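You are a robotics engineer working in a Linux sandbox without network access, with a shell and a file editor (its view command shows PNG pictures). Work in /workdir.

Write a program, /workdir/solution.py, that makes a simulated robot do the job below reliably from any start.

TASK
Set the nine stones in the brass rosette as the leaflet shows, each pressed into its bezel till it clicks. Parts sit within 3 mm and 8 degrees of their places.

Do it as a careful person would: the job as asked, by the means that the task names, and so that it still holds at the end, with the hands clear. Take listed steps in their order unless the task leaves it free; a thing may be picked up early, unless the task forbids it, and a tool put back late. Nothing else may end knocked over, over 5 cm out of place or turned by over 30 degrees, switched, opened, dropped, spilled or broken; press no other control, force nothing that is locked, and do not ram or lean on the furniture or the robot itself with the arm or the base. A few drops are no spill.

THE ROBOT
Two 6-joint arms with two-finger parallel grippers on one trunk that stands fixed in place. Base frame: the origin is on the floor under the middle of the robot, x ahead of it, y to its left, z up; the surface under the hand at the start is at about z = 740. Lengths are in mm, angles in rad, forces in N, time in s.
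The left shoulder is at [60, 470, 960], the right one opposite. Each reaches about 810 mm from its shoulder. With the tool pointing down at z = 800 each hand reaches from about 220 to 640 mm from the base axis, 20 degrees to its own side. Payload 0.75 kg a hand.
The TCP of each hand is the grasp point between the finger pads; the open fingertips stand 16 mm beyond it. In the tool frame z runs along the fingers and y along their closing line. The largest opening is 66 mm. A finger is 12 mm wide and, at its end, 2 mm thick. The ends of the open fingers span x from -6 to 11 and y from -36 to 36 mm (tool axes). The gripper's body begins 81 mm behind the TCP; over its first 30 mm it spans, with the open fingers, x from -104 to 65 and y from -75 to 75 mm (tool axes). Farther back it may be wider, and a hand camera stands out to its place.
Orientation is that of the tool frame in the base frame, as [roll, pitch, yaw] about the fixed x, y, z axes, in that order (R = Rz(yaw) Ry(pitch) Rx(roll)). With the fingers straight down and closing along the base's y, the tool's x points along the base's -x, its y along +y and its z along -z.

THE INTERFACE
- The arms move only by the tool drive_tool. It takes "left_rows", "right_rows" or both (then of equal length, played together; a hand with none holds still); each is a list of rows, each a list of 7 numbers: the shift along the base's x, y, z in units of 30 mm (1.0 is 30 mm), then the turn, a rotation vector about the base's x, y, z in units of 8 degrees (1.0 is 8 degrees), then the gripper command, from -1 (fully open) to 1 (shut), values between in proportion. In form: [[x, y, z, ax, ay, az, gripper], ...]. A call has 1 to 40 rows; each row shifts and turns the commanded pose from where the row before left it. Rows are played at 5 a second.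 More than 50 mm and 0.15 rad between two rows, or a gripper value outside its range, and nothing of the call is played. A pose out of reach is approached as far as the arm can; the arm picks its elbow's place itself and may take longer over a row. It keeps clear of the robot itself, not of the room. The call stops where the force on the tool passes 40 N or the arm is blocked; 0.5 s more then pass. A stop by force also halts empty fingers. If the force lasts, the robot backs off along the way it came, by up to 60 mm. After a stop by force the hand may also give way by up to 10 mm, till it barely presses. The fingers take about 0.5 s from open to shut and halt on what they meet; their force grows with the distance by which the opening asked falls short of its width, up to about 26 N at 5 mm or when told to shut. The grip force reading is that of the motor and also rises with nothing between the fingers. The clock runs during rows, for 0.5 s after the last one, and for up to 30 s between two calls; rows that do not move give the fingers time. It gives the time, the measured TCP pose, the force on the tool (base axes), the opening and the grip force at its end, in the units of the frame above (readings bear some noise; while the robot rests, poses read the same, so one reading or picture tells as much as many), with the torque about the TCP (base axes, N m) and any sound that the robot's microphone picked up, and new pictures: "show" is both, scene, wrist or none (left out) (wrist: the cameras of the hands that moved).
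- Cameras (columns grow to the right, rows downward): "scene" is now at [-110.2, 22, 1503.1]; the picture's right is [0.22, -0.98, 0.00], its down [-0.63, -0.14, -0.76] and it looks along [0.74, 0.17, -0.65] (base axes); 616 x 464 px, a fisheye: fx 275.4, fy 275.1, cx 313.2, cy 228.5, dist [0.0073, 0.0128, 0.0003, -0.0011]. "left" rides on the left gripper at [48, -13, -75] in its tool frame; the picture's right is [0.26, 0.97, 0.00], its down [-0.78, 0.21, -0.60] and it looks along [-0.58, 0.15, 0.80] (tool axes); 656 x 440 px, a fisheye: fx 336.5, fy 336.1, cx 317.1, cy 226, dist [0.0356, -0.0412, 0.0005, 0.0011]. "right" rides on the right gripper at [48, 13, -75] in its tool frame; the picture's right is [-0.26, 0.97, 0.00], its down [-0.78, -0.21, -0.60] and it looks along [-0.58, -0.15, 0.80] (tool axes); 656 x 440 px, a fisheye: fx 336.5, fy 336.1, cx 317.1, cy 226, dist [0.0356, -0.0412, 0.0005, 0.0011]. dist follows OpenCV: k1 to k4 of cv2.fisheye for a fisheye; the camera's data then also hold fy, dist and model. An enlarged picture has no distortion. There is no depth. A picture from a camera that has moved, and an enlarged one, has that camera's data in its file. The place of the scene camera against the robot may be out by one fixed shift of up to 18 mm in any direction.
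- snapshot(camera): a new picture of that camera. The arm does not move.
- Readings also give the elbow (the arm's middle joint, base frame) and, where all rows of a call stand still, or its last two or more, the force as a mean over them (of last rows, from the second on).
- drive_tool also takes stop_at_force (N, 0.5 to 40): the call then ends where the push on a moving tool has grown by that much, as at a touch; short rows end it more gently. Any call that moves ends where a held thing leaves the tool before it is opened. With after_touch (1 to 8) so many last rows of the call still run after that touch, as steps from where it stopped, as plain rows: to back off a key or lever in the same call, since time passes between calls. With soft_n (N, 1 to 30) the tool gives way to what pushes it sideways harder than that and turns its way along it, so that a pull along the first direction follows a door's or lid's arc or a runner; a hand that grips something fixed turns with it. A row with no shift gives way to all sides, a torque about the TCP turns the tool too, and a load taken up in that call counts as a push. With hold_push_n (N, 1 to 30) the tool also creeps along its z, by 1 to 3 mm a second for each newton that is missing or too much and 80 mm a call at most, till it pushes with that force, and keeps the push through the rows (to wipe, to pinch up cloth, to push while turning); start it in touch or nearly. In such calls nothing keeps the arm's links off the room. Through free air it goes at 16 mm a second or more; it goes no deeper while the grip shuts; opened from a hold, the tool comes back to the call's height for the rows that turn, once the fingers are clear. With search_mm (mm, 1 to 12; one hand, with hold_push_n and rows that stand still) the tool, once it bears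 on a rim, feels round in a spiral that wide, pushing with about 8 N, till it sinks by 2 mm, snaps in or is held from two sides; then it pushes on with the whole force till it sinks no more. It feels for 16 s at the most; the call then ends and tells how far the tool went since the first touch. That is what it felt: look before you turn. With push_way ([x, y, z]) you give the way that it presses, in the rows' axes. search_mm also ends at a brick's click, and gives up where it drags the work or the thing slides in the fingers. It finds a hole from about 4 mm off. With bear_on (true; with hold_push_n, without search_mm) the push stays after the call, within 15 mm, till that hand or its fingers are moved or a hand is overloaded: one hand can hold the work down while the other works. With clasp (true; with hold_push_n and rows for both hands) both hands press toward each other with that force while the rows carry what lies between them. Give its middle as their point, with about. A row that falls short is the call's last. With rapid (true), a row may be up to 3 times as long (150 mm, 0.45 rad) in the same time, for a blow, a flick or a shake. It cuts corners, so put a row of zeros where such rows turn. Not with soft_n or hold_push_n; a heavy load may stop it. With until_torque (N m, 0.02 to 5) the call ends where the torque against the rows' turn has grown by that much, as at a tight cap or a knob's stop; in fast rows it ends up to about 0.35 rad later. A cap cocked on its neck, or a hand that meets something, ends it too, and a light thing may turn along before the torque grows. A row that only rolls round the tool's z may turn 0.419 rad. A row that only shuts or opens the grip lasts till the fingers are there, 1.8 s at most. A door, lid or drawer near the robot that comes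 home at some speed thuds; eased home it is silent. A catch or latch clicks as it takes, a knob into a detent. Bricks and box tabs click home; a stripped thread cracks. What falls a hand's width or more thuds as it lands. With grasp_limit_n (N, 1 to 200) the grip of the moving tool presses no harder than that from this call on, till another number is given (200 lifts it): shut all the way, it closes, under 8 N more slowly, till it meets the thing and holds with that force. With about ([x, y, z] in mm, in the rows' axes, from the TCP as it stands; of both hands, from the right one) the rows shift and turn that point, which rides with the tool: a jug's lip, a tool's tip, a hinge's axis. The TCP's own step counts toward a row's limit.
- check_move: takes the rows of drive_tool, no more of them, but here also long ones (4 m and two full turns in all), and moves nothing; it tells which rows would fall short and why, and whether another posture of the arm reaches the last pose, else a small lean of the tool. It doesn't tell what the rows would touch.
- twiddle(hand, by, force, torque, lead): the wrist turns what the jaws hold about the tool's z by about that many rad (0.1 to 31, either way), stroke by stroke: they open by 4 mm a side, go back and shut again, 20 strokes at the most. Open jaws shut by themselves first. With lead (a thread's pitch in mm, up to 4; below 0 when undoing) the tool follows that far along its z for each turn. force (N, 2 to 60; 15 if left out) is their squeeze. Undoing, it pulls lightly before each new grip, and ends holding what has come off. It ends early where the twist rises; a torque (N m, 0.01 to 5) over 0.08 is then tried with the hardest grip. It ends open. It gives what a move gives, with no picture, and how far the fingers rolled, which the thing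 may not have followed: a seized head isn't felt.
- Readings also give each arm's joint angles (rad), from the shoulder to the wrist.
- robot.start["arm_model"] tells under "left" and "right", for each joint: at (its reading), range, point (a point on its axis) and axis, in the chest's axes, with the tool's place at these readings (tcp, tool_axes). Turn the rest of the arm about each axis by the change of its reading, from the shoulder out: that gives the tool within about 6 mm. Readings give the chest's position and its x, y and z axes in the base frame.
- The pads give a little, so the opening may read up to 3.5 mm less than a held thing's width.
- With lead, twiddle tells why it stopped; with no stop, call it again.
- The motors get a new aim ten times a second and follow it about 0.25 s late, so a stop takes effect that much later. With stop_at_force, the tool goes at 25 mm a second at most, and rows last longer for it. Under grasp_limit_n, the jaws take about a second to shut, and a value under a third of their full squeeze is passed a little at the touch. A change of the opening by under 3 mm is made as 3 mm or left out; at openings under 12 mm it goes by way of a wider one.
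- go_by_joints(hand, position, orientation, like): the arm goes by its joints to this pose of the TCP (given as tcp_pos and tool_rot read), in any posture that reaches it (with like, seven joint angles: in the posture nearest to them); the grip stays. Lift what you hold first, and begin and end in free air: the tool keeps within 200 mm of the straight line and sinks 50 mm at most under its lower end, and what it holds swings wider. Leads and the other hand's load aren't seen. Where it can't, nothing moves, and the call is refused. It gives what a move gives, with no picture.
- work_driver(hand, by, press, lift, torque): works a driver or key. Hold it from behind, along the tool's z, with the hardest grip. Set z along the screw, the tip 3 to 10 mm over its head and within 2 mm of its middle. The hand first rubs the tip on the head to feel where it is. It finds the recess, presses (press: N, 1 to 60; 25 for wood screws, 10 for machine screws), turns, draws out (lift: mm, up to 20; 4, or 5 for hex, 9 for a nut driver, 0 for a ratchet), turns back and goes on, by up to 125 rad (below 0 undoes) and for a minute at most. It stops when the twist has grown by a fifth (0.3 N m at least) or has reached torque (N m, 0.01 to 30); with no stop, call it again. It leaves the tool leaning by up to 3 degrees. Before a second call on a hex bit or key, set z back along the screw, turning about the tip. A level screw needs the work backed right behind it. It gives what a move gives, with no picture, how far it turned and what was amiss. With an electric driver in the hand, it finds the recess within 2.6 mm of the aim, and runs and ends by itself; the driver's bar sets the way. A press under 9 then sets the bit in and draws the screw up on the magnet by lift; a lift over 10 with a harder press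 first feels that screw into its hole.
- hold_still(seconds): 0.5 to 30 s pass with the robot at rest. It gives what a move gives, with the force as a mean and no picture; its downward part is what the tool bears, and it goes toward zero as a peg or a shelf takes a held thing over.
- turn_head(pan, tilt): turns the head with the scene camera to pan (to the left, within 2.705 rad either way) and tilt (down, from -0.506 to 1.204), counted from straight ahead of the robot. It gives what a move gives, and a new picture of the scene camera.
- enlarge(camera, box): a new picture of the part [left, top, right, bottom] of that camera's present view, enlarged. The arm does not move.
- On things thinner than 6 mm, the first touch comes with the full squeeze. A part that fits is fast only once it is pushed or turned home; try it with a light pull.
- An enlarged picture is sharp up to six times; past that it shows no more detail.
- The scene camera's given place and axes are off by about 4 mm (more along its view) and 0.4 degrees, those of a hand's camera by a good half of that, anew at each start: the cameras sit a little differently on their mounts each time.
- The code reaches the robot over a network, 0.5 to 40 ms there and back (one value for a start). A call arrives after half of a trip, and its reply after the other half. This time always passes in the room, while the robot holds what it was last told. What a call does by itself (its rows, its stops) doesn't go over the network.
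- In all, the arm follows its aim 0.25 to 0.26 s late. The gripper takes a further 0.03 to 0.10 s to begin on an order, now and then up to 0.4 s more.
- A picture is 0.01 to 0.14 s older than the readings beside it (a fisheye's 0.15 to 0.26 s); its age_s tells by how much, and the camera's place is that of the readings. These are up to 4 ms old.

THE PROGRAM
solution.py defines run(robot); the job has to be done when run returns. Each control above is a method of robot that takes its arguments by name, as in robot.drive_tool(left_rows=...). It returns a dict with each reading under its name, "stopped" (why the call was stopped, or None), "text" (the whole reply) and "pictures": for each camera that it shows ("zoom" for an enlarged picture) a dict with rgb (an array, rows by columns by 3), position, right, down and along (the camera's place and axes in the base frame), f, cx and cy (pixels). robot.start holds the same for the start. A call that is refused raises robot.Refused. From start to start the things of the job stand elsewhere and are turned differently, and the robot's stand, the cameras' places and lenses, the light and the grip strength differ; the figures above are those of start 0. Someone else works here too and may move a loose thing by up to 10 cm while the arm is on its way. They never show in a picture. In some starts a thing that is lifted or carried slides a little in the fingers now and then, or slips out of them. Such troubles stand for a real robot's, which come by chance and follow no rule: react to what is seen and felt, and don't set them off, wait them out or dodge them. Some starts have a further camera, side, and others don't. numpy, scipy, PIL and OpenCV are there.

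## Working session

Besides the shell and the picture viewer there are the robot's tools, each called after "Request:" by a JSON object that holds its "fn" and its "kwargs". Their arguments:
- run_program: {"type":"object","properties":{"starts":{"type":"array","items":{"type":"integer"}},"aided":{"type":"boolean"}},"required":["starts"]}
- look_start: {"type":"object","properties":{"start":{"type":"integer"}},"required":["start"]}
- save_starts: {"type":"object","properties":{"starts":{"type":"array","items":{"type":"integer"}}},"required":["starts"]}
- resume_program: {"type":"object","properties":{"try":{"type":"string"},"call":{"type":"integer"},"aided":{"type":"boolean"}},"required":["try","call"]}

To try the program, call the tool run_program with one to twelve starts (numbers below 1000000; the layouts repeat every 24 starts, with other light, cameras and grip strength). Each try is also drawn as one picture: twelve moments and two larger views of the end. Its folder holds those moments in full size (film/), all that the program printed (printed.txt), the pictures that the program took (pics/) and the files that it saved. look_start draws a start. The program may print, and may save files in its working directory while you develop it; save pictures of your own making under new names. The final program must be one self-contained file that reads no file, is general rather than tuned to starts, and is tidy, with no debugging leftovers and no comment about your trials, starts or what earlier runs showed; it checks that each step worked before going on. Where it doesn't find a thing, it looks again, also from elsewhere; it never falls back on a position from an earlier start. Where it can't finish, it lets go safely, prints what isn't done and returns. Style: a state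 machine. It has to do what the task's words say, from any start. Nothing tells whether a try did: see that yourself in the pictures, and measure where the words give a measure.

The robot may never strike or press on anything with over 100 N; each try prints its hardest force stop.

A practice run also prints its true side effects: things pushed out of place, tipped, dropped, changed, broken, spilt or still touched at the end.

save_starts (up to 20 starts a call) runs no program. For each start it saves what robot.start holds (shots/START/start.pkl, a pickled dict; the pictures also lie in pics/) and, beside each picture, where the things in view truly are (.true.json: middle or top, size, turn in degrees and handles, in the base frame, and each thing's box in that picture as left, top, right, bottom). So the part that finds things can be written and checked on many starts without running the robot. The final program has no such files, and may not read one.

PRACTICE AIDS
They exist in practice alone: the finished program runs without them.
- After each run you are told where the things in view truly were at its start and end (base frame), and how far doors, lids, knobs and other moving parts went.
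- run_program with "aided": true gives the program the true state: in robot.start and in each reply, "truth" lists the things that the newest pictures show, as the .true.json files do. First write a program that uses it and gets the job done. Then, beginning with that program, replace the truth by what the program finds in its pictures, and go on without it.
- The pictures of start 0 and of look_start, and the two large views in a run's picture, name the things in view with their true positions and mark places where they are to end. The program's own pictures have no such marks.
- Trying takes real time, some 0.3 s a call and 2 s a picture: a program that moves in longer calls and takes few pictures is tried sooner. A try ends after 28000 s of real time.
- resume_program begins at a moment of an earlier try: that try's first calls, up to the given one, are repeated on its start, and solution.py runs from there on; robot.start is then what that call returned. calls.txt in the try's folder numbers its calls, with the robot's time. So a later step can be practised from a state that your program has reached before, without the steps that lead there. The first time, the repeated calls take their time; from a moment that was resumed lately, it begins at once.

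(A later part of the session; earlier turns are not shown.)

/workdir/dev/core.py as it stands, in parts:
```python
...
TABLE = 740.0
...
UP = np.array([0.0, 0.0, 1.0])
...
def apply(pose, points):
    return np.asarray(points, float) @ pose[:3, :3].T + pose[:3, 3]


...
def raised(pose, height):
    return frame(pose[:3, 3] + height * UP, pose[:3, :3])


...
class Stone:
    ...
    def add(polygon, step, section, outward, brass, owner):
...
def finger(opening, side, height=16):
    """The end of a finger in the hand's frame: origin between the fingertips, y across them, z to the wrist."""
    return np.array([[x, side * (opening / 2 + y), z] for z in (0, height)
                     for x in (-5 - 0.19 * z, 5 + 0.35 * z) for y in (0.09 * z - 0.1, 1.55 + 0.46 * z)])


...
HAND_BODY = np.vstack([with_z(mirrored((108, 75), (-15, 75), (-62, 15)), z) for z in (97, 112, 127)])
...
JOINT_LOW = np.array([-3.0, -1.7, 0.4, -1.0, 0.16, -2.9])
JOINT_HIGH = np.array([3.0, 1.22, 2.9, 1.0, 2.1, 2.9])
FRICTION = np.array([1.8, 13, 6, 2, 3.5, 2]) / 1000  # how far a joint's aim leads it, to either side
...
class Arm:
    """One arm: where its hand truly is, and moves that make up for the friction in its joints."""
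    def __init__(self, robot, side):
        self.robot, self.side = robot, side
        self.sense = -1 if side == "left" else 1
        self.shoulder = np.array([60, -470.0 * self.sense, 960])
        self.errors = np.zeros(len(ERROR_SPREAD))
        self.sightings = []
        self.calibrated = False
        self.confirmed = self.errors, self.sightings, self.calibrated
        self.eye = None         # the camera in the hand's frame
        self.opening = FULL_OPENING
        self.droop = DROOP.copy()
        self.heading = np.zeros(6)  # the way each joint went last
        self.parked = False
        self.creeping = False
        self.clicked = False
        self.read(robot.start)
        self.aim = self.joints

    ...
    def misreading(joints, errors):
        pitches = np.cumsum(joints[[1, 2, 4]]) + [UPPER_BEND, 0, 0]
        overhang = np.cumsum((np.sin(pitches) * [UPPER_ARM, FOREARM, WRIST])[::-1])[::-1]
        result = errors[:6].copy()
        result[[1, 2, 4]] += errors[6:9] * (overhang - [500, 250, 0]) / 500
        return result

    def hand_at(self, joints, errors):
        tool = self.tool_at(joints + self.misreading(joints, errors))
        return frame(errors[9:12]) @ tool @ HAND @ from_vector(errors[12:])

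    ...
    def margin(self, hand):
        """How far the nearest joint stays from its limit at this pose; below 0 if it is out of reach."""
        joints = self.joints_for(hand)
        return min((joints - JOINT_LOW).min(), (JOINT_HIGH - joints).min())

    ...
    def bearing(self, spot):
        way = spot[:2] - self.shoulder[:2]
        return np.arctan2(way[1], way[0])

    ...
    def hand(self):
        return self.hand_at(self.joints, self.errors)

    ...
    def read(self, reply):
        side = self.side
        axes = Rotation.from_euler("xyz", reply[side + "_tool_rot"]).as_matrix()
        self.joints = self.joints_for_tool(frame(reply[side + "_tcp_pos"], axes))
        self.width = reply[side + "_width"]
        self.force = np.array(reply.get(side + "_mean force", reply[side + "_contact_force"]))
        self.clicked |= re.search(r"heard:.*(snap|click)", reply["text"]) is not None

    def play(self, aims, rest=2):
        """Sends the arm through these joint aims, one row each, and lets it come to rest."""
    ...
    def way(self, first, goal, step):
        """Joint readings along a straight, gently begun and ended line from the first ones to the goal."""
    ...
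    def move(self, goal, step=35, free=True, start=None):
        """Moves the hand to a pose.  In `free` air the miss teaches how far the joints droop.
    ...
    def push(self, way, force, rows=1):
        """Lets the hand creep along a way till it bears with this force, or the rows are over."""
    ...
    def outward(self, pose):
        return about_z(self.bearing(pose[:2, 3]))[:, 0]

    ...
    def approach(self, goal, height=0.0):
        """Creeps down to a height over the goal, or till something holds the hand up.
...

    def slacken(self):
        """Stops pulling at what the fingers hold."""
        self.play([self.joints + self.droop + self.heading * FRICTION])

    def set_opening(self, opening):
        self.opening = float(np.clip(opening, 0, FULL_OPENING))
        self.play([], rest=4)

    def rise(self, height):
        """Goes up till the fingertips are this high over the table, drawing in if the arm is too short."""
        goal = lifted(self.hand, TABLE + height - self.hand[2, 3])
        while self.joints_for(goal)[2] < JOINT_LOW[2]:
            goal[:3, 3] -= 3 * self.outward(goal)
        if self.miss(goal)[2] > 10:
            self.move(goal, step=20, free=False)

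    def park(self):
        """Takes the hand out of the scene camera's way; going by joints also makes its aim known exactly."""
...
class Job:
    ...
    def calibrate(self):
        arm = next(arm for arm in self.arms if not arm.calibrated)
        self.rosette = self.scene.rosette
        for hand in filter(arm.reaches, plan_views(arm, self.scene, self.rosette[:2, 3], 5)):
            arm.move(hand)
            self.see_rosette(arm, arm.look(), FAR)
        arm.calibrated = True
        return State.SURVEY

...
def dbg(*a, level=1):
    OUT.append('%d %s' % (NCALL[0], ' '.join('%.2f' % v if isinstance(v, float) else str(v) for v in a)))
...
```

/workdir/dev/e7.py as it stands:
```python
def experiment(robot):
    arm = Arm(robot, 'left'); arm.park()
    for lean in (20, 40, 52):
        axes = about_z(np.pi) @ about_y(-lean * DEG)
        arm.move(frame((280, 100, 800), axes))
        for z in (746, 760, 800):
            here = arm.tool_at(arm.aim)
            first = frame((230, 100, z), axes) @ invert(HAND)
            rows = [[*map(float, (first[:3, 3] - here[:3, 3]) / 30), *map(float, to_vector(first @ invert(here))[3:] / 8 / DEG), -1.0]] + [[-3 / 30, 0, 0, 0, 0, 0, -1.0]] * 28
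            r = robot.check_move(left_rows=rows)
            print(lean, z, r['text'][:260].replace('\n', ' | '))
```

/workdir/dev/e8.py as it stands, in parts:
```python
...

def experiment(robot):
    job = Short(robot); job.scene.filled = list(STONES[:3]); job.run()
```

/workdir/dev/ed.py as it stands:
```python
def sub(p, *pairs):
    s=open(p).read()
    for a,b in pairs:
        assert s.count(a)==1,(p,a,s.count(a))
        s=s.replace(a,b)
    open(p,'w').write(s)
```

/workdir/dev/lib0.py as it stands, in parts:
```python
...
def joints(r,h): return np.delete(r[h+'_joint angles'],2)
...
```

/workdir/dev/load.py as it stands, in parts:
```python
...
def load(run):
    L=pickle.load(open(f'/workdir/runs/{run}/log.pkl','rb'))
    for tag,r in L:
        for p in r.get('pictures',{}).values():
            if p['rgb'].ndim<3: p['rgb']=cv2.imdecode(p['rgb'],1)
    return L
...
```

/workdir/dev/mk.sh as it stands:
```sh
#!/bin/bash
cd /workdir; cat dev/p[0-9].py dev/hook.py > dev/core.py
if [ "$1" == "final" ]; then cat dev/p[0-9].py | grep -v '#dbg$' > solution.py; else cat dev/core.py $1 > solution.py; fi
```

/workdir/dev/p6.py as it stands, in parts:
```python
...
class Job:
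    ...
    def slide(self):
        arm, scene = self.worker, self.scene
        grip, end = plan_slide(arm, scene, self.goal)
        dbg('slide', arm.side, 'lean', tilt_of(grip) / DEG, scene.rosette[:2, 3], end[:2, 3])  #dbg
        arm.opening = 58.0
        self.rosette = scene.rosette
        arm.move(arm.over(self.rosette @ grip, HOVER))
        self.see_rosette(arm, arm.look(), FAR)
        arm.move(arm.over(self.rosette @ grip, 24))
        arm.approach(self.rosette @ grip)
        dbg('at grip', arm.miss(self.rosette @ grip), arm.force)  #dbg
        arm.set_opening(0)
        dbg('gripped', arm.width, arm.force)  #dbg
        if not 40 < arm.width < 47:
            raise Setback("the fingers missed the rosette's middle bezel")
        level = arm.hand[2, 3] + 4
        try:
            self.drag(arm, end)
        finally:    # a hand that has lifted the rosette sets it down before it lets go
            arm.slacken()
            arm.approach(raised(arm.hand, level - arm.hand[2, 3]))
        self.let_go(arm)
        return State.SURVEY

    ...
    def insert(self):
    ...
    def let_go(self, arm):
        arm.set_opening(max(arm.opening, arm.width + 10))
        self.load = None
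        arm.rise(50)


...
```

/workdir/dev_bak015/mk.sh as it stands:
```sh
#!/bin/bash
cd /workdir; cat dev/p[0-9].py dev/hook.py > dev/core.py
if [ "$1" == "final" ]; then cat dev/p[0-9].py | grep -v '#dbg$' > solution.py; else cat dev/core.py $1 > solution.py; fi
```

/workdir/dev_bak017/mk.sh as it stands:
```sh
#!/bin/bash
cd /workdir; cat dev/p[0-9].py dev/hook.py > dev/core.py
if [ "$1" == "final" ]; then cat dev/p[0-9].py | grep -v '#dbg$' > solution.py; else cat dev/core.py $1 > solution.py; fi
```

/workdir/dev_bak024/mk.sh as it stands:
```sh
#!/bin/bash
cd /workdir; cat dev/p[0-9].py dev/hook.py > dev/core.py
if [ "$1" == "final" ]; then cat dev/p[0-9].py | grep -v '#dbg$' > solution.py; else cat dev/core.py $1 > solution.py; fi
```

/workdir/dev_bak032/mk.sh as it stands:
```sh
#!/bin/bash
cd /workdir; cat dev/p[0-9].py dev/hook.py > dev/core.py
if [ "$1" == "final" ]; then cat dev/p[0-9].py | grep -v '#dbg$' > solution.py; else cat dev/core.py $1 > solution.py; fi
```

View /workdir/pics/c.png

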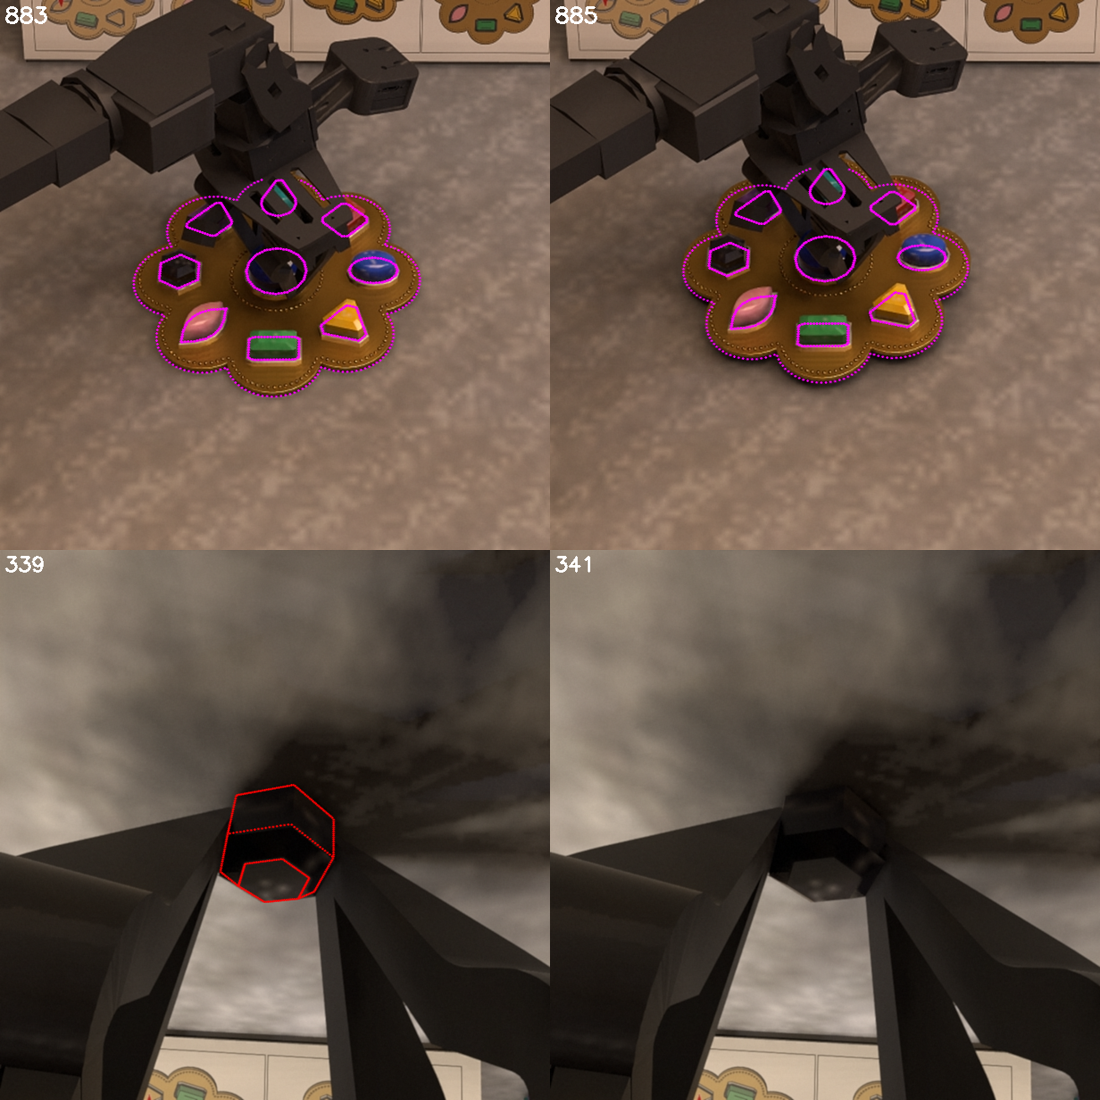

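```bash
cd /workdir && python3 - <<'E'
import sys; sys.path.insert(0,'dev')
from ed import sub
sub('dev/p6.py',("""        level = arm.hand[2, 3] + 4
""","""        level = arm.hand[2, 3]
"""),("""            arm.approach(raised(arm.hand, level - arm.hand[2, 3]))
        self.let_go(arm)
""","""            if arm.hand[2, 3] > level + 4:
                dbg('lower', arm.hand[2, 3] - level)  #dbg
                arm.move(raised(arm.hand, level - arm.hand[2, 3]), step=3, free=False)
                dbg('lowered', arm.hand[2, 3] - level, arm.force)  #dbg
        self.let_go(arm)
"""))
import pickle,numpy as np
T=[t for t in pickle.load(open('runs/043_start121/log.pkl','rb'))['trace'] if t['call'] in(879,884)]
t=T[-1]; L=lambda a:'np.array(%s)'%np.asarray(a).tolist()
open('dev/e9.py','w').write(f'''
def experiment(robot):
    arm=Arm(robot,"left"); arm.errors={L(t['errors'])}; arm.aim={L(t['aim'])}; arm.heading={L(t['heading'])}; arm.opening=0.0
    arm.droop=arm.aim-{L(t['goal'])}-arm.heading*FRICTION
    level=arm.hand_at({L(T[0]['q'])},arm.errors)[2,3]
    print(arm.hand[:3,3],level)
    arm.slacken(); print(arm.hand[:3,3],arm.force)
    arm.move(raised(arm.hand, level - arm.hand[2, 3]), step=3, free=False); print(arm.hand[:3,3],arm.force)
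    arm.set_opening(54); print(arm.hand[:3,3],arm.force); arm.rise(50)
''')
E
dev/mk.sh dev/e9.py; sed -n 883,888p runs/043_start121/calls.txt | cut -c1-100
```

```text
883 934.7 s enlarge
884 935.9 s drive_tool
885 935.9 s enlarge
886 937.1 s drive_tool
887 937.8 s drive_tool
888 938.6 s drive_tool
```

Request:
{"fn": "resume_program", "kwargs": {"try": "043_start121", "call": 885}}

```text
start 121: the program ran to its end; ended at 943 s after 4 calls; force stops 0; side effects: none; picture: runs/044_start121/film.png
truly, at the start (base frame, mm): turquoise drop stone middle [397.0, 319.0, 748.0], turned 64.0 degrees; carnelian square stone middle [532.0, -102.0, 749.0], turned -113.0 degrees; lapis oval stone middle [351.0, 8.0, 749.0], turned 49.0 degrees; citrine triangle stone middle [362.0, 167.0, 749.0], turned 100.0 degrees; jade oblong stone middle [334.0, -86.0, 749.0], turned 90.0 degrees; rose quartz marquise stone middle [533.0, -166.0, 749.0], turned -145.0 degrees; onyx hexagon stone middle [531.0, 209.0, 749.0], turned -18.0 degrees; glass eye cabochon middle [675.0, 151.0, 749.0], turned 0.0 degrees; brass rosette middle [520.0, 40.0, 745.0], turned -90.0 degrees; citrine shade middle [455.0, -1010.0, 776.0], turned -90.0 degrees
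truly, at the end (base frame, mm): turquoise drop stone middle [581.0, 37.0, 754.0], turned -90.0 degrees; carnelian square stone middle [559.0, -9.0, 754.0], turned 0.0 degrees; lapis oval stone middle [512.0, -29.0, 754.0], turned 90.0 degrees; citrine triangle stone middle [466.0, -11.0, 754.0], turned 150.0 degrees; jade oblong stone middle [446.0, 38.0, 754.0], turned 89.0 degrees; rose quartz marquise stone middle [466.0, 84.0, 754.0], turned -90.0 degrees; onyx hexagon stone middle [513.0, 103.0, 754.0], turned -30.0 degrees; amethyst trapeze stone middle [561.0, 85.0, 754.0], turned -90.0 degrees; glass eye cabochon middle [512.0, 37.0, 754.0], turned -28.0 degrees; brass rosette middle [522.0, 37.0, 745.0], turned -90.0 degrees; wall charm leaflet middle [825.0, 34.0, 873.0], turned -91.0 degrees
[510.73  36.26 758.65] 745.1669014751354
[509.96  36.84 761.57] [-12.96  12.88  -7.12]
[510.9   36.01 756.23] [-7.37  7.56 -5.46]
[513.69  32.8  764.65] [-9.93  9.99  2.77]
```

```bash
cd /workdir && python3 - <<'E'
import pickle,numpy as np
np.set_printoptions(precision=0,suppress=True,linewidth=200)
for d,lo,hi in(('043_start121',860,908),('044_start121',0,9)):
    P=pickle.load(open('runs/%s/log.pkl'%d,'rb'))
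    for t in P['trace']:
        if lo<=t['call']<=hi: print(t['call'],'q',t['q']*1000,'aim-q',(t['aim']-t['q'])*1000,'goal-q',None if t['goal'] is None else ((t['goal']-t['q'])*1000)[[1,2,4]],t['heading'][[1,2,4]],t['force'],t['width'])
    for i,l in enumerate(P['log']):
        if max(lo,1)<=i<=hi and l[0]=='drive_tool':
            x=[s for s in l[2]['text'].split('\n') if s and not s.startswith(('clock','left_','right_','chest','head'))]
            if x: print(i,str(x)[:200])
E
```

```text
861 q [ 787. 1177.  590.  -26. 1182.  238.] aim-q [  2.   1. -43.   4.  10.   4.] goal-q [  5. -31.  10.] [ 1. -1.  1.] [-10.  10.   1.] 43.2
863 q [ 786. 1177.  590.  -26. 1181.  237.] aim-q [  0.  -5. -12.   7.   0.   1.] goal-q [  5. -31.  10.] [ 1. -1.  1.] [-3.  4.  8.] 43.2
864 q [ 790. 1176.  591.  -22. 1180.  235.] aim-q [ -3.  -4. -13.   2.   1.   3.] goal-q [  5. -32.  11.] [ 1. -1.  1.] [-2.  2.  4.] 53.1
865 q [ 789. 1103.  612.  -21. 1232.  232.] aim-q [ -2. -18. -61.   2.  36.   6.] goal-q [ 12. -49.  37.] [-1. -1.  1.] [ 3. -3. -3.] 53.1
866 q [ 791. 1060.  496.  -17. 1397.  235.] aim-q [ -5.   0. -47.   3.  23.   3.] goal-q [  5. -34.  23.] [ 1. -1.  1.] [-2.  1. -0.] 53.1
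869 q [ 769. 1069.  654.   29. 1218. -185.] aim-q [  4. -11. -10.   2.  -1.  -1.] goal-q [-4.  6. -7.] [ 1. -1.  1.] [-6.  6.  1.] 58.3
871 q [ 769. 1091.  673.   30. 1166. -186.] aim-q [ 5. -2. -9.  1.  1.  0.] goal-q [ 10. -11.  10.] [ 1.  1. -1.] [ 1. -1.  2.] 58.3
879 q [ 771. 1110.  726.   31. 1105. -189.] aim-q [ 6. -6.  0. -4. -8.  0.] goal-q [ -9. -64.  70.] [ 1.  1. -1.] [-1.  1.  1.] 43.2
880 q [ 771. 1145.  653.   30. 1166. -186.] aim-q [  5. -16. -11.  -3. -10.  -3.] goal-q [-14.  10. -19.] [ 1. -1.  1.] [-9.  9. -4.] 43.2
882 q [ 772. 1173.  595.   33. 1196. -189.] aim-q [  4. -10. -22.  -5.  -6.  -0.] goal-q [ -8.  -1. -15.] [ 1. -1.  1.] [-10.  10.  -4.] 43.2
884 q [ 775. 1182.  535.   32. 1230. -189.] aim-q [  2.   0.   0.  -4. -21.   0.] goal-q [  2.  21. -29.] [ 1. -1.  1.] [-15.  15.  -7.] 43.2
886 q [ 775. 1184.  519.   30. 1251. -185.] aim-q [  4.  -4.  -5.  -0. -12.  -5.] goal-q [ -0.  37. -50.] [ 1. -1.  1.] [-16.  15.  -7.] 43.2
907 q [ 775. 1184.  529.   34. 1218. -190.] aim-q [ 5. -1. -2. -6. -3. -1.] goal-q [  0.  27. -17.] [ 1. -1. -1.] [-11.  10.   2.] 53.1
908 q [ 775. 1158.  513.   33. 1279. -190.] aim-q [  4. -38. -34.  -2.  13.  -1.] goal-q [-10. -12.   4.] [-1. -1.  1.] [ 1. -0. -3.] 53.1
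861 ["left joints allow a turn about the tool's z of: [3.142, -2.793]"]
863 ["left joints allow a turn about the tool's z of: [3.142, -2.793]"]
864 ["left joints allow a turn about the tool's z of: [3.142, -2.793]"]
865 ["left joints allow a turn about the tool's z of: [3.142, -2.793]"]
866 ["left joints allow a turn about the tool's z of: [3.142, -2.793]"]
869 ["left joints allow a turn about the tool's z of: [2.793, -3.142]"]
871 ["left joints allow a turn about the tool's z of: [2.793, -3.142]"]
872 ["left joints allow a turn about the tool's z of: [2.793, -3.142]"]
873 ["left joints allow a turn about the tool's z of: [2.793, -3.142]"]
874 ["left joints allow a turn about the tool's z of: [2.793, -3.142]"]
875 ["left joints allow a turn about the tool's z of: [2.793, -3.142]"]
876 ["left joints allow a turn about the tool's z of: [2.793, -3.142]"]
877 ["left joints allow a turn about the tool's z of: [2.793, -3.142]"]
878 ["left joints allow a turn about the tool's z of: [2.793, -3.142]"]
879 ["left joints allow a turn about the tool's z of: [2.793, -3.142]"]
880 ["left joints allow a turn about the tool's z of: [2.793, -3.142]"]
882 ["left joints allow a turn about the tool's z of: [2.793, -3.142]"]
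884 ["left joints allow a turn about the tool's z of: [2.793, -3.142]"]
886 ["left joints allow a turn about the tool's z of: [2.793, -3.142]"]
887 ["left joints allow a turn about the tool's z of: [2.793, -3.142]"]
888 ["left joints allow a turn about the tool's z of: [2.793, -3.142]"]
889 ["left joints allow a turn about the tool's z of: [2.793, -3.142]"]
890 ["left joints allow a turn about the tool's z of: [2.793, -3.142]"]
891 ["left joints allow a turn about the tool's z of: [2.793, -3.142]"]
892 ["left joints allow a turn about the tool's z of: [2.793, -3.142]"]
893 ["left joints allow a turn about the tool's z of: [2.793, -3.142]"]
894 ["left joints allow a turn about the tool's z of: [2.793, -3.142]"]
895 ["left joints allow a turn about the tool's z of: [2.793, -3.142]"]
896 ["left joints allow a turn about the tool's z of: [2.793, -3.142]"]
897 ["left joints allow a turn about the tool's z of: [2.793, -3.142]"]
898 ["left joints allow a turn about the tool's z of: [2.793, -3.142]"]
899 ["left joints allow a turn about the tool's z of: [2.793, -3.142]"]
900 ["left joints allow a turn about the tool's z of: [2.793, -3.142]"]
901 ["left joints allow a turn about the tool's z of: [2.793, -3.142]"]
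902 ["left joints allow a turn about the tool's z of: [2.793, -3.142]"]
903 ["left joints allow a turn about the tool's z of: [2.793, -3.142]"]
904 ["left joints allow a turn about the tool's z of: [2.793, -3.142]"]
905 ["left joints allow a turn about the tool's z of: [2.793, -3.142]"]
906 ["left joints allow a turn about the tool's z of: [2.793, -3.142]"]
907 ["left joints allow a turn about the tool's z of: [2.793, -3.142]"]
908 ["left joints allow a turn about the tool's z of: [2.793, -3.142]"]
1 q [ 775. 1186.  517.   32. 1251. -193.] aim-q [  5.  -3.  -8.  -2. -10.  -1.] goal-q None [ 1. -1.  1.] [-13.  13.  -7.] 43.2
2 q [ 774. 1187.  532.   34. 1226. -191.] aim-q [  6.  22. -20.  -4.  -2.  -3.] goal-q [ 24. -11.  -4.] [ 1.  1. -1.] [-7.  8. -5.] 43.2
3 q [ 775. 1183.  514.   34. 1232. -192.] aim-q [ 5. 26. -2. -4. -9. -2.] goal-q [ 28.   7. -10.] [ 1.  1. -1.] [-10.  10.   3.] 54.2
4 q [ 777. 1175.  440.   32. 1317. -190.] aim-q [  2. -49.  25.  -2. -21.  -4.] goal-q [-21.  47. -29.] [-1. -1.  1.] [ 5. -5. -2.] 54.2
1 ["left joints allow a turn about the tool's z of: [2.793, -3.142]"]
2 ["left joints allow a turn about the tool's z of: [2.793, -3.142]"]
3 ["left joints allow a turn about the tool's z of: [2.793, -3.142]"]
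4 ["left joints allow a turn about the tool's z of: [2.793, -3.142]"]
```

```bash
cd /workdir && dev/mk.sh && python3 - <<'E'
import sys,glob; sys.path.insert(0,'dev')
from core import *
np.set_printoptions(precision=3,suppress=True,linewidth=200)
rows=[]
for d in sorted(glob.glob('runs/03[25]*')+glob.glob('runs/04[0-3]*')):
    P=pickle.load(open(d+'/log.pkl','rb'))
    if not rows:
        m=P['log'][0][2]['arm_model']['left']; print([ (j['range']) for j in (m['joints'] if 'joints' in m else m)])
    for side in('left','right'):
        T=[t for t in P['trace'] if t['side']==side]
        if not T: continue
        Q=np.array([l[2][side+'_joint angles'] for l in P['log'] if side+'_joint angles' in l[2]])
        t=max(T,key=lambda t:t['q'][1]); e=Arm.misreading(t['q'],T[-1]['errors'])
        rows.append((Q[:,1].max()+e[1],Q[:,1].max(),e[1],(t['aim']-t['q'])[1],int((Q[:,1]>Q[:,1].max()-0.004).sum()),d[5:],side,t['call']))
rows.sort(reverse=True)
for r in rows[:26]: print('%.3f %.3f %.3f %.3f'%r[:4],*r[4:])
a=np.array([r[2] for r in rows]); print(np.percentile(a,[0,5,25,50,75,95,100]))
E
```

```text
Traceback (most recent call last):
  File "<stdin>", line 8, in <module>
TypeError: string indices must be integers, not 'str'
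```

```bash
cd /workdir && cat > dev/lim.py <<'E'
import sys,glob; sys.path.insert(0,'dev')
from core import *
np.set_printoptions(precision=3,suppress=True,linewidth=200)
rows=[]
for d in sorted(sum((glob.glob('runs/%s*'%p) for p in sys.argv[1:]),[])):
    P=pickle.load(open(d+'/log.pkl','rb'))
    if not rows: print(re.findall(r"'range': [^\]]*\]",str(P['log'][0][2]['arm_model']['left'])))
    for side in('left','right'):
        T=[t for t in P['trace'] if t['side']==side]
        if not T: continue
        Q=np.array([l[2][side+'_joint angles'] for l in P['log'] if side+'_joint angles' in l[2]])
        t=max(T,key=lambda t:t['q'][1]); e=Arm.misreading(t['q'],T[-1]['errors'])
        rows.append((Q[:,1].max()+e[1],Q[:,1].max(),e[1],(t['aim']-t['q'])[1],int((Q[:,1]>Q[:,1].max()-0.004).sum()),d[5:],side,t['call']))
rows.sort(reverse=True)
for r in rows[:14]: print('%.3f %.3f %.3f %.3f'%r[:4],*r[4:])
print()
for r in sorted(rows,key=lambda r:-r[1])[:8]+[r for r in rows if '121' in r[5]]: print('%.3f %.3f %.3f %.3f'%r[:4],*r[4:])
a=np.array([r[2] for r in rows]); print(np.percentile(a,[0,5,25,50,75,95,100]))
E
python3 dev/lim.py 032 035 040 041 042 043
```

```text
["'range': [[-3.05433, 3.05433]"]
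1.227 1.223 0.004 -0.019 2 040_start74 right 495
1.226 1.220 0.006 -0.028 1 035_start60 right 905
1.224 1.215 0.009 -0.037 4 032_start36 right 876
1.221 1.216 0.005 -0.050 5 041_start84 right 925
1.211 1.218 -0.007 -0.009 8 043_start124 right 71
1.210 1.206 0.004 -0.010 2 042_start103 left 660
1.209 1.206 0.003 -0.013 3 043_start127 left 718
1.209 1.206 0.003 -0.030 2 035_start40 right 851
1.209 1.203 0.006 -0.009 5 043_start108 right 841
1.204 1.204 0.000 -0.008 8 040_start79 left 679
1.204 1.211 -0.007 -0.075 1 042_start99 left 451
1.193 1.190 0.003 -0.009 3 043_start112 right 869
1.191 1.190 0.001 -0.011 2 040_start64 right 810
1.190 1.187 0.003 -0.004 23 043_start121 left 886

1.227 1.223 0.004 -0.019 2 040_start74 right 495
1.226 1.220 0.006 -0.028 1 035_start60 right 905
1.211 1.218 -0.007 -0.009 8 043_start124 right 71
1.221 1.216 0.005 -0.050 5 041_start84 right 925
1.224 1.215 0.009 -0.037 4 032_start36 right 876
1.204 1.211 -0.007 -0.075 1 042_start99 left 451
1.210 1.206 0.004 -0.010 2 042_start103 left 660
1.209 1.206 0.003 -0.013 3 043_start127 left 718
1.190 1.187 0.003 -0.004 23 043_start121 left 886
1.067 1.065 0.002 -0.008 6 043_start121 right 588
[-0.007 -0.006 -0.001  0.001  0.003  0.005  0.009]
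```

```bash
cd /workdir && python3 - <<'E'
import pickle,glob
for d in ['043_start121','040_start74','042_start103']:
    P=pickle.load(open('runs/%s/log.pkl'%d,'rb')); print(P['log'][0][2]['arm_model']['left']['range'])
P=pickle.load(open('runs/044_start121/log.pkl','rb'))
print(P['log'][2][2]['text']); print([[round(v,3) for v in r] for r in P['log'][2][1]['left_rows']])
s=open('dev/e9.py').read()
s=s.replace("    arm.set_opening(54)","""    print(robot.check_move(left_rows=[[0,0,-0.3,0,0,0,1]]*3)['text'][:600])
    for k in range(3):
        arm.play([arm.aim+[0,0.012,0,0,0,0]]); print(arm.joints*1000,arm.hand[:3,3],arm.force)
    arm.set_opening(54)""")
open('dev/e9.py','w').write(s)
E
dev/mk.sh dev/e9.py
```

```text
[[-3.05433, 3.05433], [-1.81514, 1.22173], [0.0, 0.0], [0.03491, 3.10669], [-3.05433, 3.05433], [-1.8326, 2.19911], [-3.05433, 3.05433]]
[[-3.05433, 3.05433], [-1.81514, 1.22173], [0.0, 0.0], [0.03491, 3.10669], [-3.05433, 3.05433], [-1.8326, 2.19911], [-3.05433, 3.05433]]
[[-3.05433, 3.05433], [-1.81514, 1.22173], [0.0, 0.0], [0.03491, 3.10669], [-3.05433, 3.05433], [-1.8326, 2.19911], [-3.05433, 3.05433]]
clock: 939.8
left_tcp_pos: [510.5, 20.8, 776.6]
left_tool_rot: [3.138, 0.199, 2.185]
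left_contact_force: [-7.3, 7.1, -4.8]
left_mean force: [-7.37, 7.56, -5.46]
left_moment: [0.08, 0.02, 0.0]
left_width: 43.2
left_grip_force: 24.6
left_joint angles: [0.773, 1.187, 0.0, 0.534, 0.033, 1.225, -0.192]
left_elbow: [274.9, 260.1, 1016.9]
right_tcp_pos: [300.4, -450.2, 996.2]
right_tool_rot: [-3.14, -0.011, 3.142]
right_contact_force: [3.1, 0.8, 0.5]
right_mean force: [3.14, 0.46, 0.35]
right_moment: [-0.02, -0.1, 0.02]
right_width: 29.0
right_grip_force: 0.0
right_joint angles: [0.082, -0.358, 0.0, 2.15, 0.0, 1.36, 0.082]
right_elbow: [11.0, -474.1, 1261.8]
left joints allow a turn about the tool's z of: [2.793, -3.142]
chest position: [0.3, 0.1, 960.0]
chest axes: [[1.0, 0.0, -0.0002], [0.0, 1.0, 0.0], [0.0002, 0.0, 1.0]]
head pan, tilt: [0.002, 0.867]
[[-0.059, 0.058, -0.06, 0.065, 0.066, -0.002, 1.0], [0.005, -0.004, -0.042, -0.004, -0.004, 0.001, 1.0], [0.001, -0.0, -0.073, 0.0, -0.0, 0.001, 1.0], [0.001, -0.001, -0.086, 0.0, -0.0, 0.001, 1.0], [0.001, -0.001, -0.091, 0.0, -0.0, 0.001, 1.0], [0.001, -0.0, -0.086, 0.0, -0.0, 0.001, 1.0], [0.001, -0.001, -0.072, -0.0, -0.001, 0.001, 1.0], [0.0, -0.0, -0.05, 0.0, 0.0, 0.001, 1.0], [0.0, 0.0, -0.019, 0.0, 0.0, 0.0, 1.0], [0.0, 0.0, 0.0, 0.0, 0.0, 0.0, 1.0], [0.0, 0.0, 0.0, 0.0, 0.0, 0.0, 1.0]]
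```

Request:
{"fn": "resume_program", "kwargs": {"try": "043_start121", "call": 885}}

```text
start 121: the program ran to its end; ended at 947 s after 8 calls; force stops 0; side effects: none; picture: runs/045_start121/film.png
truly, at the start (base frame, mm): turquoise drop stone middle [397.0, 319.0, 748.0], turned 64.0 degrees; carnelian square stone middle [532.0, -102.0, 749.0], turned -113.0 degrees; lapis oval stone middle [351.0, 8.0, 749.0], turned 49.0 degrees; citrine triangle stone middle [362.0, 167.0, 749.0], turned 100.0 degrees; jade oblong stone middle [334.0, -86.0, 749.0], turned 90.0 degrees; rose quartz marquise stone middle [533.0, -166.0, 749.0], turned -145.0 degrees; onyx hexagon stone middle [531.0, 209.0, 749.0], turned -18.0 degrees; glass eye cabochon middle [675.0, 151.0, 749.0], turned 0.0 degrees; brass rosette middle [520.0, 40.0, 745.0], turned -90.0 degrees; citrine shade middle [455.0, -1010.0, 776.0], turned -90.0 degrees
truly, at the end (base frame, mm): turquoise drop stone middle [578.0, 40.0, 754.0], turned -90.0 degrees; carnelian square stone middle [556.0, -7.0, 754.0], turned 0.0 degrees; lapis oval stone middle [509.0, -26.0, 754.0], turned 90.0 degrees; citrine triangle stone middle [463.0, -8.0, 754.0], turned 150.0 degrees; jade oblong stone middle [444.0, 41.0, 754.0], turned 89.0 degrees; rose quartz marquise stone middle [463.0, 87.0, 754.0], turned -90.0 degrees; onyx hexagon stone middle [510.0, 106.0, 754.0], turned -30.0 degrees; amethyst trapeze stone middle [558.0, 88.0, 754.0], turned -91.0 degrees; glass eye cabochon middle [510.0, 40.0, 754.0], turned -28.0 degrees; brass rosette middle [520.0, 40.0, 745.0], turned -90.0 degrees; wall charm leaflet middle [825.0, 34.0, 873.0], turned -91.0 degrees
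[510.73  36.26 758.65] 745.1669014751354
[509.96  36.84 761.57] [-12.96  12.88  -7.12]
[510.9   36.01 756.23] [-7.37  7.56 -5.46]
left hand would fall short: row 3 (row 3: joint 2 at its end (1 is at the shoulder); short by 7.0 mm and 0.0 rad; no clear posture reaches the last pose from here; it does with the tool turned by [-0.052, -0.262, 0.035] rad about the base axes)
[ 773.79 1187.53  544.8    33.18 1221.94 -192.88] [509.28  37.95 752.28] [-11.33  11.46  -4.78]
[ 774.91 1184.82  545.84   31.94 1226.47 -189.35] [508.46  38.11 753.53] [-19.28  19.12  -3.3 ]
[ 773.27 1188.39  563.85   32.27 1208.97 -194.68] [507.86  40.07 746.01] [-11.26  11.45  -2.5 ]
[507.88  39.85 746.38] [-11.05  10.83   4.57]
```

```bash
cd /workdir && dev/mk.sh && cat > dev/lim2.py <<'E'
import sys,glob; sys.path.insert(0,'dev')
from core import *
np.set_printoptions(precision=0,suppress=True,linewidth=200)
rows=[];picks=[]
for d in sorted(sum((glob.glob('runs/%s*'%p) for p in sys.argv[1:]),[])):
    P=pickle.load(open(d+'/log.pkl','rb')); L=P['log']
    for side in('left','right'):
        known=False; ok=set()
        for i,l in enumerate(L):
            if l[0]=='go_by_joints' and l[1]['hand']==side: known=True
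            if l[0]=='drive_tool' and side+'_rows' in l[1]:
                if 'hold_push_n' in l[1] or l[2]['stopped']: known=False
                if known: ok.add(i)
        v=np.array([(t['q'][1],(t['aim']-t['q'])[1]) for t in P['trace'] if t['side']==side and t['call'] in ok and t['heading'][1]>0 and t['q'][1]>0.95])
        if len(v)>3: rows.append((np.median(v[:,1])*1000,v[:,1].max()*1000,v[v[:,0].argmax()]*1000,len(v),d[5:],side))
    for l in open(d+'/dbg.txt'):
        if ' == ' in l: st=l.split()[2]
        if ' take ' in l: picks.append((float(l.split('[')[1].split()[1]),st))
rows.sort(key=lambda r:-r[0])
for r in rows[:10]+rows[-3:]: print('%.0f %.0f'%r[:2],*r[2:])
print(len(rows),np.percentile([r[0] for r in rows],[0,5,25,50,75,95,100]))
for s in('PICK','SHIFT'):
    a=np.array([q for q,st in picks if st==s]); print(s,len(a),[(x,int((a>=x).sum())) for x in(1.1,1.12,1.14,1.15,1.16,1.17,1.18,1.2)])
E
python3 dev/lim2.py 032 035 040 041 042 043
```

```text
Traceback (most recent call last):
  File "/workdir/dev/lim2.py", line 18, in <module>
    if ' take ' in l: picks.append((float(l.split('[')[1].split()[1]),st))
                                          ~~~~~~~~~~~~^^^
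IndexError: list index out of range
```

```bash
cd /workdir && sed -i "s/if ' take ' in l:/if ' take ' in l and 'risk' in l:/" dev/lim2.py && grep -h " take " runs/03[25]*/dbg.txt runs/04[0-3]*/dbg.txt | grep -v risk | cut -c1-200 | head -3; python3 dev/lim2.py 032 035 040 041 042 043
```

```text
409 SETBACK neither hand can take the onyx hexagon
500 SETBACK neither hand can take the onyx hexagon
559 SETBACK neither hand can take the onyx hexagon
-2 -1 [1105.   -3.] 4 043_start123 left
-2 -1 [1138.   -3.] 5 041_start86 left
-3 -2 [1112.   -2.] 4 043_start111 left
-4 0 [1076.  -18.] 9 032_start37 right
-4 4 [1214.   -9.] 9 043_start124 right
-4 4 [1141.   -4.] 5 035_start61 left
-5 1 [1092.  -13.] 4 032_start36 left
-5 0 [1078.   -6.] 10 035_start61 right
-5 -4 [1146.  -13.] 4 035_start62 left
-5 -0 [1171.   -5.] 17 043_start123 right
-14 -3 [1046.  -21.] 5 035_start59 right
-15 -7 [1100.  -16.] 4 041_start84 left
-17 0 [1099.  -17.] 5 043_start108 left
91 [-17. -12.  -9.  -8.  -6.  -4.  -2.]
PICK 565 [(1.1, 40), (1.12, 25), (1.14, 15), (1.15, 13), (1.16, 9), (1.17, 4), (1.18, 3), (1.2, 3)]
SHIFT 331 [(1.1, 81), (1.12, 53), (1.14, 44), (1.15, 32), (1.16, 13), (1.17, 5), (1.18, 5), (1.2, 4)]
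```

```bash
cd /workdir && python3 - <<'E'
s=open('dev/e9.py').read()
s=s[:s.index("    arm.move(raised")]+"""    arm.push(-UP,6,15); print(arm.joints*1000,arm.hand[:3,3],arm.force)
    arm.set_opening(54); print(arm.hand[:3,3],arm.force); arm.rise(50); print(arm.hand[:3,3],arm.force)
"""
open('dev/e9.py','w').write(s)
E
dev/mk.sh dev/e9.py
```

```text
(no output)
```

Request:
{"fn": "resume_program", "kwargs": {"try": "043_start121", "call": 885}}

```text
start 121: the program ran to its end; ended at 943 s after 4 calls; force stops 0; side effects: none; picture: runs/046_start121/film.png
truly, at the start (base frame, mm): turquoise drop stone middle [397.0, 319.0, 748.0], turned 64.0 degrees; carnelian square stone middle [532.0, -102.0, 749.0], turned -113.0 degrees; lapis oval stone middle [351.0, 8.0, 749.0], turned 49.0 degrees; citrine triangle stone middle [362.0, 167.0, 749.0], turned 100.0 degrees; jade oblong stone middle [334.0, -86.0, 749.0], turned 90.0 degrees; rose quartz marquise stone middle [533.0, -166.0, 749.0], turned -145.0 degrees; onyx hexagon stone middle [531.0, 209.0, 749.0], turned -18.0 degrees; glass eye cabochon middle [675.0, 151.0, 749.0], turned 0.0 degrees; brass rosette middle [520.0, 40.0, 745.0], turned -90.0 degrees; citrine shade middle [455.0, -1010.0, 776.0], turned -90.0 degrees
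truly, at the end (base frame, mm): turquoise drop stone middle [582.0, 36.0, 754.0], turned -90.0 degrees; carnelian square stone middle [561.0, -11.0, 754.0], turned 0.0 degrees; lapis oval stone middle [514.0, -30.0, 754.0], turned 90.0 degrees; citrine triangle stone middle [468.0, -12.0, 754.0], turned 150.0 degrees; jade oblong stone middle [448.0, 37.0, 754.0], turned 89.0 degrees; rose quartz marquise stone middle [468.0, 83.0, 754.0], turned -90.0 degrees; onyx hexagon stone middle [514.0, 102.0, 754.0], turned -30.0 degrees; amethyst trapeze stone middle [562.0, 84.0, 754.0], turned -90.0 degrees; glass eye cabochon middle [514.0, 36.0, 754.0], turned -28.0 degrees; brass rosette middle [524.0, 36.0, 745.0], turned -90.0 degrees; wall charm leaflet middle [825.0, 34.0, 873.0], turned -91.0 degrees
[510.73  36.26 758.65] 745.1669014751354
[509.96  36.84 761.57] [-12.96  12.88  -7.12]
[ 774.63 1185.61  523.52   31.62 1228.58 -194.64] [512.38  34.66 760.1 ] [-10.58  10.57  -6.23]
[514.7   32.06 766.16] [-12.91  12.6    2.06]
[512.85  32.19 782.9 ] [ 0.14  0.12 -2.54]
```

```bash
cd /workdir && cat > dev/e10.py <<'E'

def experiment(robot):
    for side in ("left","right"):
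        arm=Arm(robot,side); arm.park(); out=[]
        for q0 in (0.77,0.2):
            q=np.array([q0,0.9,0.4,0,1.2,0]); arm.play([arm.aim+(q-arm.aim)*s for s in np.linspace(0,1,20)[1:]])
            for q1 in (1.12,1.16,1.19,1.215,1.24):
                q=q.copy(); q[1]=q1; arm.play([arm.aim+(q-arm.aim)*s for s in (0.5,0.8,0.95,1)]); out.append('%d/%d'%(arm.joints[1]*1000,arm.joints[2]*1000))
            q=q.copy(); q[1]=0.9; arm.play([arm.aim+(q-arm.aim)*s for s in (0.3,0.6,1)]); out.append('|')
        print(side,*out); arm.park()
E
dev/mk.sh dev/e10.py
```

```text
(no output)
```

Request:
{"fn": "resume_program", "kwargs": {"try": "043_start121", "call": 3}}

```text
start 121: the program ran to its end; ended at 73 s after 32 calls; force stops 0; side effects: none; picture: runs/047_start121/film.png
truly, at the start (base frame, mm): turquoise drop stone middle [397.0, 319.0, 748.0], turned 64.0 degrees; carnelian square stone middle [532.0, -102.0, 749.0], turned -113.0 degrees; lapis oval stone middle [351.0, 8.0, 749.0], turned 49.0 degrees; citrine triangle stone middle [362.0, 167.0, 749.0], turned 100.0 degrees; jade oblong stone middle [334.0, -86.0, 749.0], turned 90.0 degrees; rose quartz marquise stone middle [533.0, -166.0, 749.0], turned -145.0 degrees; onyx hexagon stone middle [531.0, 209.0, 749.0], turned -18.0 degrees; glass eye cabochon middle [675.0, 151.0, 749.0], turned 0.0 degrees; brass rosette middle [520.0, 40.0, 745.0], turned -90.0 degrees; citrine shade middle [455.0, -1010.0, 776.0], turned -90.0 degrees
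truly, at the end (base frame, mm): turquoise drop stone middle [397.0, 319.0, 748.0], turned 64.0 degrees; lapis oval stone middle [351.0, 8.0, 749.0], turned 49.0 degrees; citrine triangle stone middle [362.0, 167.0, 749.0], turned 100.0 degrees; jade oblong stone middle [334.0, -86.0, 749.0], turned 90.0 degrees; onyx hexagon stone middle [531.0, 209.0, 749.0], turned -18.0 degrees; glass eye cabochon middle [675.0, 151.0, 749.0], turned 0.0 degrees
left 1154/365 1184/373 1179/416 1183/434 1181/444 | 1153/381 1174/401 1179/417 1181/416 1179/476 |
right 1114/437 1179/392 1221/367 1219/421 1220/463 | 1123/418 1157/425 1200/412 1215/427 1221/457 |
```

Request:
{"fn": "resume_program", "kwargs": {"try": "043_start124", "call": 3}}

```text
start 124: the program ran to its end; ended at 75 s after 32 calls; force stops 0; side effects: none; picture: runs/048_start124/film.png
truly, at the start (base frame, mm): turquoise drop stone middle [326.0, 115.0, 748.0], turned 81.0 degrees; carnelian square stone middle [645.0, -229.0, 749.0], turned 37.0 degrees; lapis oval stone middle [554.0, -242.0, 749.0], turned 164.0 degrees; citrine triangle stone middle [462.0, 329.0, 749.0], turned 70.0 degrees; jade oblong stone middle [561.0, 138.0, 749.0], turned -165.0 degrees; rose quartz marquise stone middle [318.0, -222.0, 749.0], turned -76.0 degrees; onyx hexagon stone middle [505.0, 146.0, 749.0], turned 176.0 degrees; amethyst trapeze stone middle [365.0, -169.0, 748.0], turned -116.0 degrees; glass eye cabochon middle [389.0, 51.0, 749.0], turned -131.0 degrees; brass rosette middle [570.0, -10.0, 745.0], turned -90.0 degrees
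truly, at the end (base frame, mm): turquoise drop stone middle [326.0, 115.0, 748.0], turned 81.0 degrees; citrine triangle stone middle [462.0, 329.0, 749.0], turned 70.0 degrees; jade oblong stone middle [561.0, 138.0, 749.0], turned -165.0 degrees; rose quartz marquise stone middle [318.0, -222.0, 749.0], turned -76.0 degrees; onyx hexagon stone middle [505.0, 146.0, 749.0], turned 176.0 degrees; amethyst trapeze stone middle [365.0, -169.0, 748.0], turned -116.0 degrees; glass eye cabochon middle [389.0, 51.0, 749.0], turned -131.0 degrees
left 1129/411 1160/427 1202/406 1229/404 1234/442 | 1130/411 1160/428 1212/399 1217/426 1218/477 |
right 1133/407 1167/416 1205/399 1215/430 1231/472 | 1109/450 1151/442 1186/431 1213/399 1223/454 |
```

```bash
cd /workdir && python3 - <<'E'
import sys; sys.path.insert(0,'dev')
from ed import sub
sub('dev/p3.py',("""        self.eye = None         # the camera""","""        self.limits = JOINT_HIGH.copy()
        self.eye = None         # the camera"""),
("(JOINT_HIGH - joints).min())","(self.limits - joints).min())"),
("""    def slacken(self):
""","""    def find_reach(self, spot):
        \"\"\"Stretches out toward a spot, with the hand folded back, to learn where the shoulder's range ends.\"\"\"
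        stretched = np.array([self.sense * self.bearing(spot), JOINT_HIGH[1] + 0.025, JOINT_LOW[2], 0, 2.05, 0])
        self.move(self.hand_at(stretched - [0, 0.15, 0, 0, 0, 0], self.errors))
        self.move(self.hand_at(stretched, self.errors), step=10, free=False)
        self.limits[1] = min(self.joints[1], JOINT_HIGH[1])
        dbg('reach', self.side, self.joints * 1000, self.hand[2, 3], self.force)  #dbg

    def slacken(self):
"""))
sub('dev/p6.py',("""        arm.calibrated = True
""","""        arm.find_reach(self.rosette[:2, 3])
        arm.calibrated = True
"""))
E
dev/mk.sh; python3 - <<'E'
import sys,glob; sys.path.insert(0,'/workdir/dev')
from core import *
class R: start={h+k:v for h in('left','right') for k,v in {'_tool_rot':[3.14,0,3.14],'_tcp_pos':[300,-100,1000],'_width':66,'_contact_force':[0,0,0]}.items()}|{'text':''}
out=[]
for d in sorted(glob.glob('/workdir/runs/04[0-3]*')):
    P=pickle.load(open(d+'/log.pkl','rb')); ros=next(k for k in P['keep'] if k['kind']=='rosette')['guess'][:2,3]
    for side in('left','right'):
        a=Arm(R,side); T=[t for t in P['trace'] if t['side']==side]; a.errors=T[-1]['errors']
        q=np.array([a.sense*a.bearing(ros),1.245,0.4,0,2.05,0]); h=a.hand_at(q,a.errors)
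        pts=np.r_[HAND_BODY,finger(66,1),finger(66,-1)]
        W=a.way(T[4]['q'],a.hand_at(q-[0,.15,0,0,0,0],a.errors),35); allp=np.vstack([apply(a.hand_at(w,a.errors),pts) for w in W])
        out.append((apply(h,pts)[:,2].min()-TABLE,allp[:,2].min()-TABLE,allp[:,0].max()-ros[0],min(w[2] for w in W),max(w[1] for w in W),min(w[2] for w in a.way(q-[0,.15,0,0,0,0],h,10))))
print(np.percentile(out,[0,5,50,100],axis=0))
E
```

```text
[[ 45.34  52.48  15.65   0.33   1.09   0.4 ]
 [ 47.    59.08  19.09   0.36   1.09   0.4 ]
 [ 51.75 123.97  71.68   0.4    1.09   0.4 ]
 [ 60.6  130.92 157.9    0.4    1.13   0.4 ]]
```

```bash
cd /workdir && python3 - <<'E'
import sys; sys.path.insert(0,'dev')
from ed import sub
sub('dev/p6.py',("arm.move(raised(arm.hand, level - arm.hand[2, 3]), step=3, free=False)","arm.push(-UP - 0.3 * arm.outward(arm.hand), 6, 12)"))
sub('dev/e9.py',("arm.push(-UP,6,15)","arm.push(-UP - 0.3 * arm.outward(arm.hand), 6, 12)"))
E
dev/mk.sh dev/e9.py
```

```text
(no output)
```

Request:
{"fn": "resume_program", "kwargs": {"try": "043_start121", "call": 885}}

```text
start 121: the program ran to its end; ended at 943 s after 4 calls; force stops 0; side effects: none; picture: runs/049_start121/film.png
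truly, at the start (base frame, mm): turquoise drop stone middle [397.0, 319.0, 748.0], turned 64.0 degrees; carnelian square stone middle [532.0, -102.0, 749.0], turned -113.0 degrees; lapis oval stone middle [351.0, 8.0, 749.0], turned 49.0 degrees; citrine triangle stone middle [362.0, 167.0, 749.0], turned 100.0 degrees; jade oblong stone middle [334.0, -86.0, 749.0], turned 90.0 degrees; rose quartz marquise stone middle [533.0, -166.0, 749.0], turned -145.0 degrees; onyx hexagon stone middle [531.0, 209.0, 749.0], turned -18.0 degrees; glass eye cabochon middle [675.0, 151.0, 749.0], turned 0.0 degrees; brass rosette middle [520.0, 40.0, 745.0], turned -90.0 degrees; citrine shade middle [455.0, -1010.0, 776.0], turned -90.0 degrees
truly, at the end (base frame, mm): turquoise drop stone middle [577.0, 40.0, 754.0], turned -90.0 degrees; carnelian square stone middle [556.0, -6.0, 754.0], turned 0.0 degrees; lapis oval stone middle [509.0, -25.0, 754.0], turned 90.0 degrees; citrine triangle stone middle [463.0, -7.0, 754.0], turned 150.0 degrees; jade oblong stone middle [443.0, 41.0, 754.0], turned 89.0 degrees; rose quartz marquise stone middle [463.0, 88.0, 754.0], turned -90.0 degrees; onyx hexagon stone middle [510.0, 107.0, 754.0], turned -30.0 degrees; amethyst trapeze stone middle [558.0, 89.0, 754.0], turned -91.0 degrees; glass eye cabochon middle [509.0, 41.0, 754.0], turned -28.0 degrees; brass rosette middle [519.0, 41.0, 745.0], turned -90.0 degrees; wall charm leaflet middle [825.0, 34.0, 873.0], turned -91.0 degrees
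[510.73  36.26 758.65] 745.1669014751354
[509.96  36.84 761.57] [-13.03  12.95  -7.11]
[ 773.75 1185.22  557.69   32.02 1221.32 -196.81] [507.45  40.11 749.66] [-4.94  5.23 -4.35]
[511.28  36.15 759.21] [-8.33  8.13  0.  ]
[513.07  30.71 796.86] [ 2.13 -1.91 -2.59]
```

```bash
cd /workdir && python3 - <<'E'
import sys; sys.path.insert(0,'dev')
from ed import sub
sub('dev/p6.py',("arm.push(-UP - 0.3 * arm.outward(arm.hand), 6, 12)","arm.push(-UP - 0.4 * arm.outward(arm.hand), 7, 12)"))
E
dev/mk.sh
```

```text
(no output)
```

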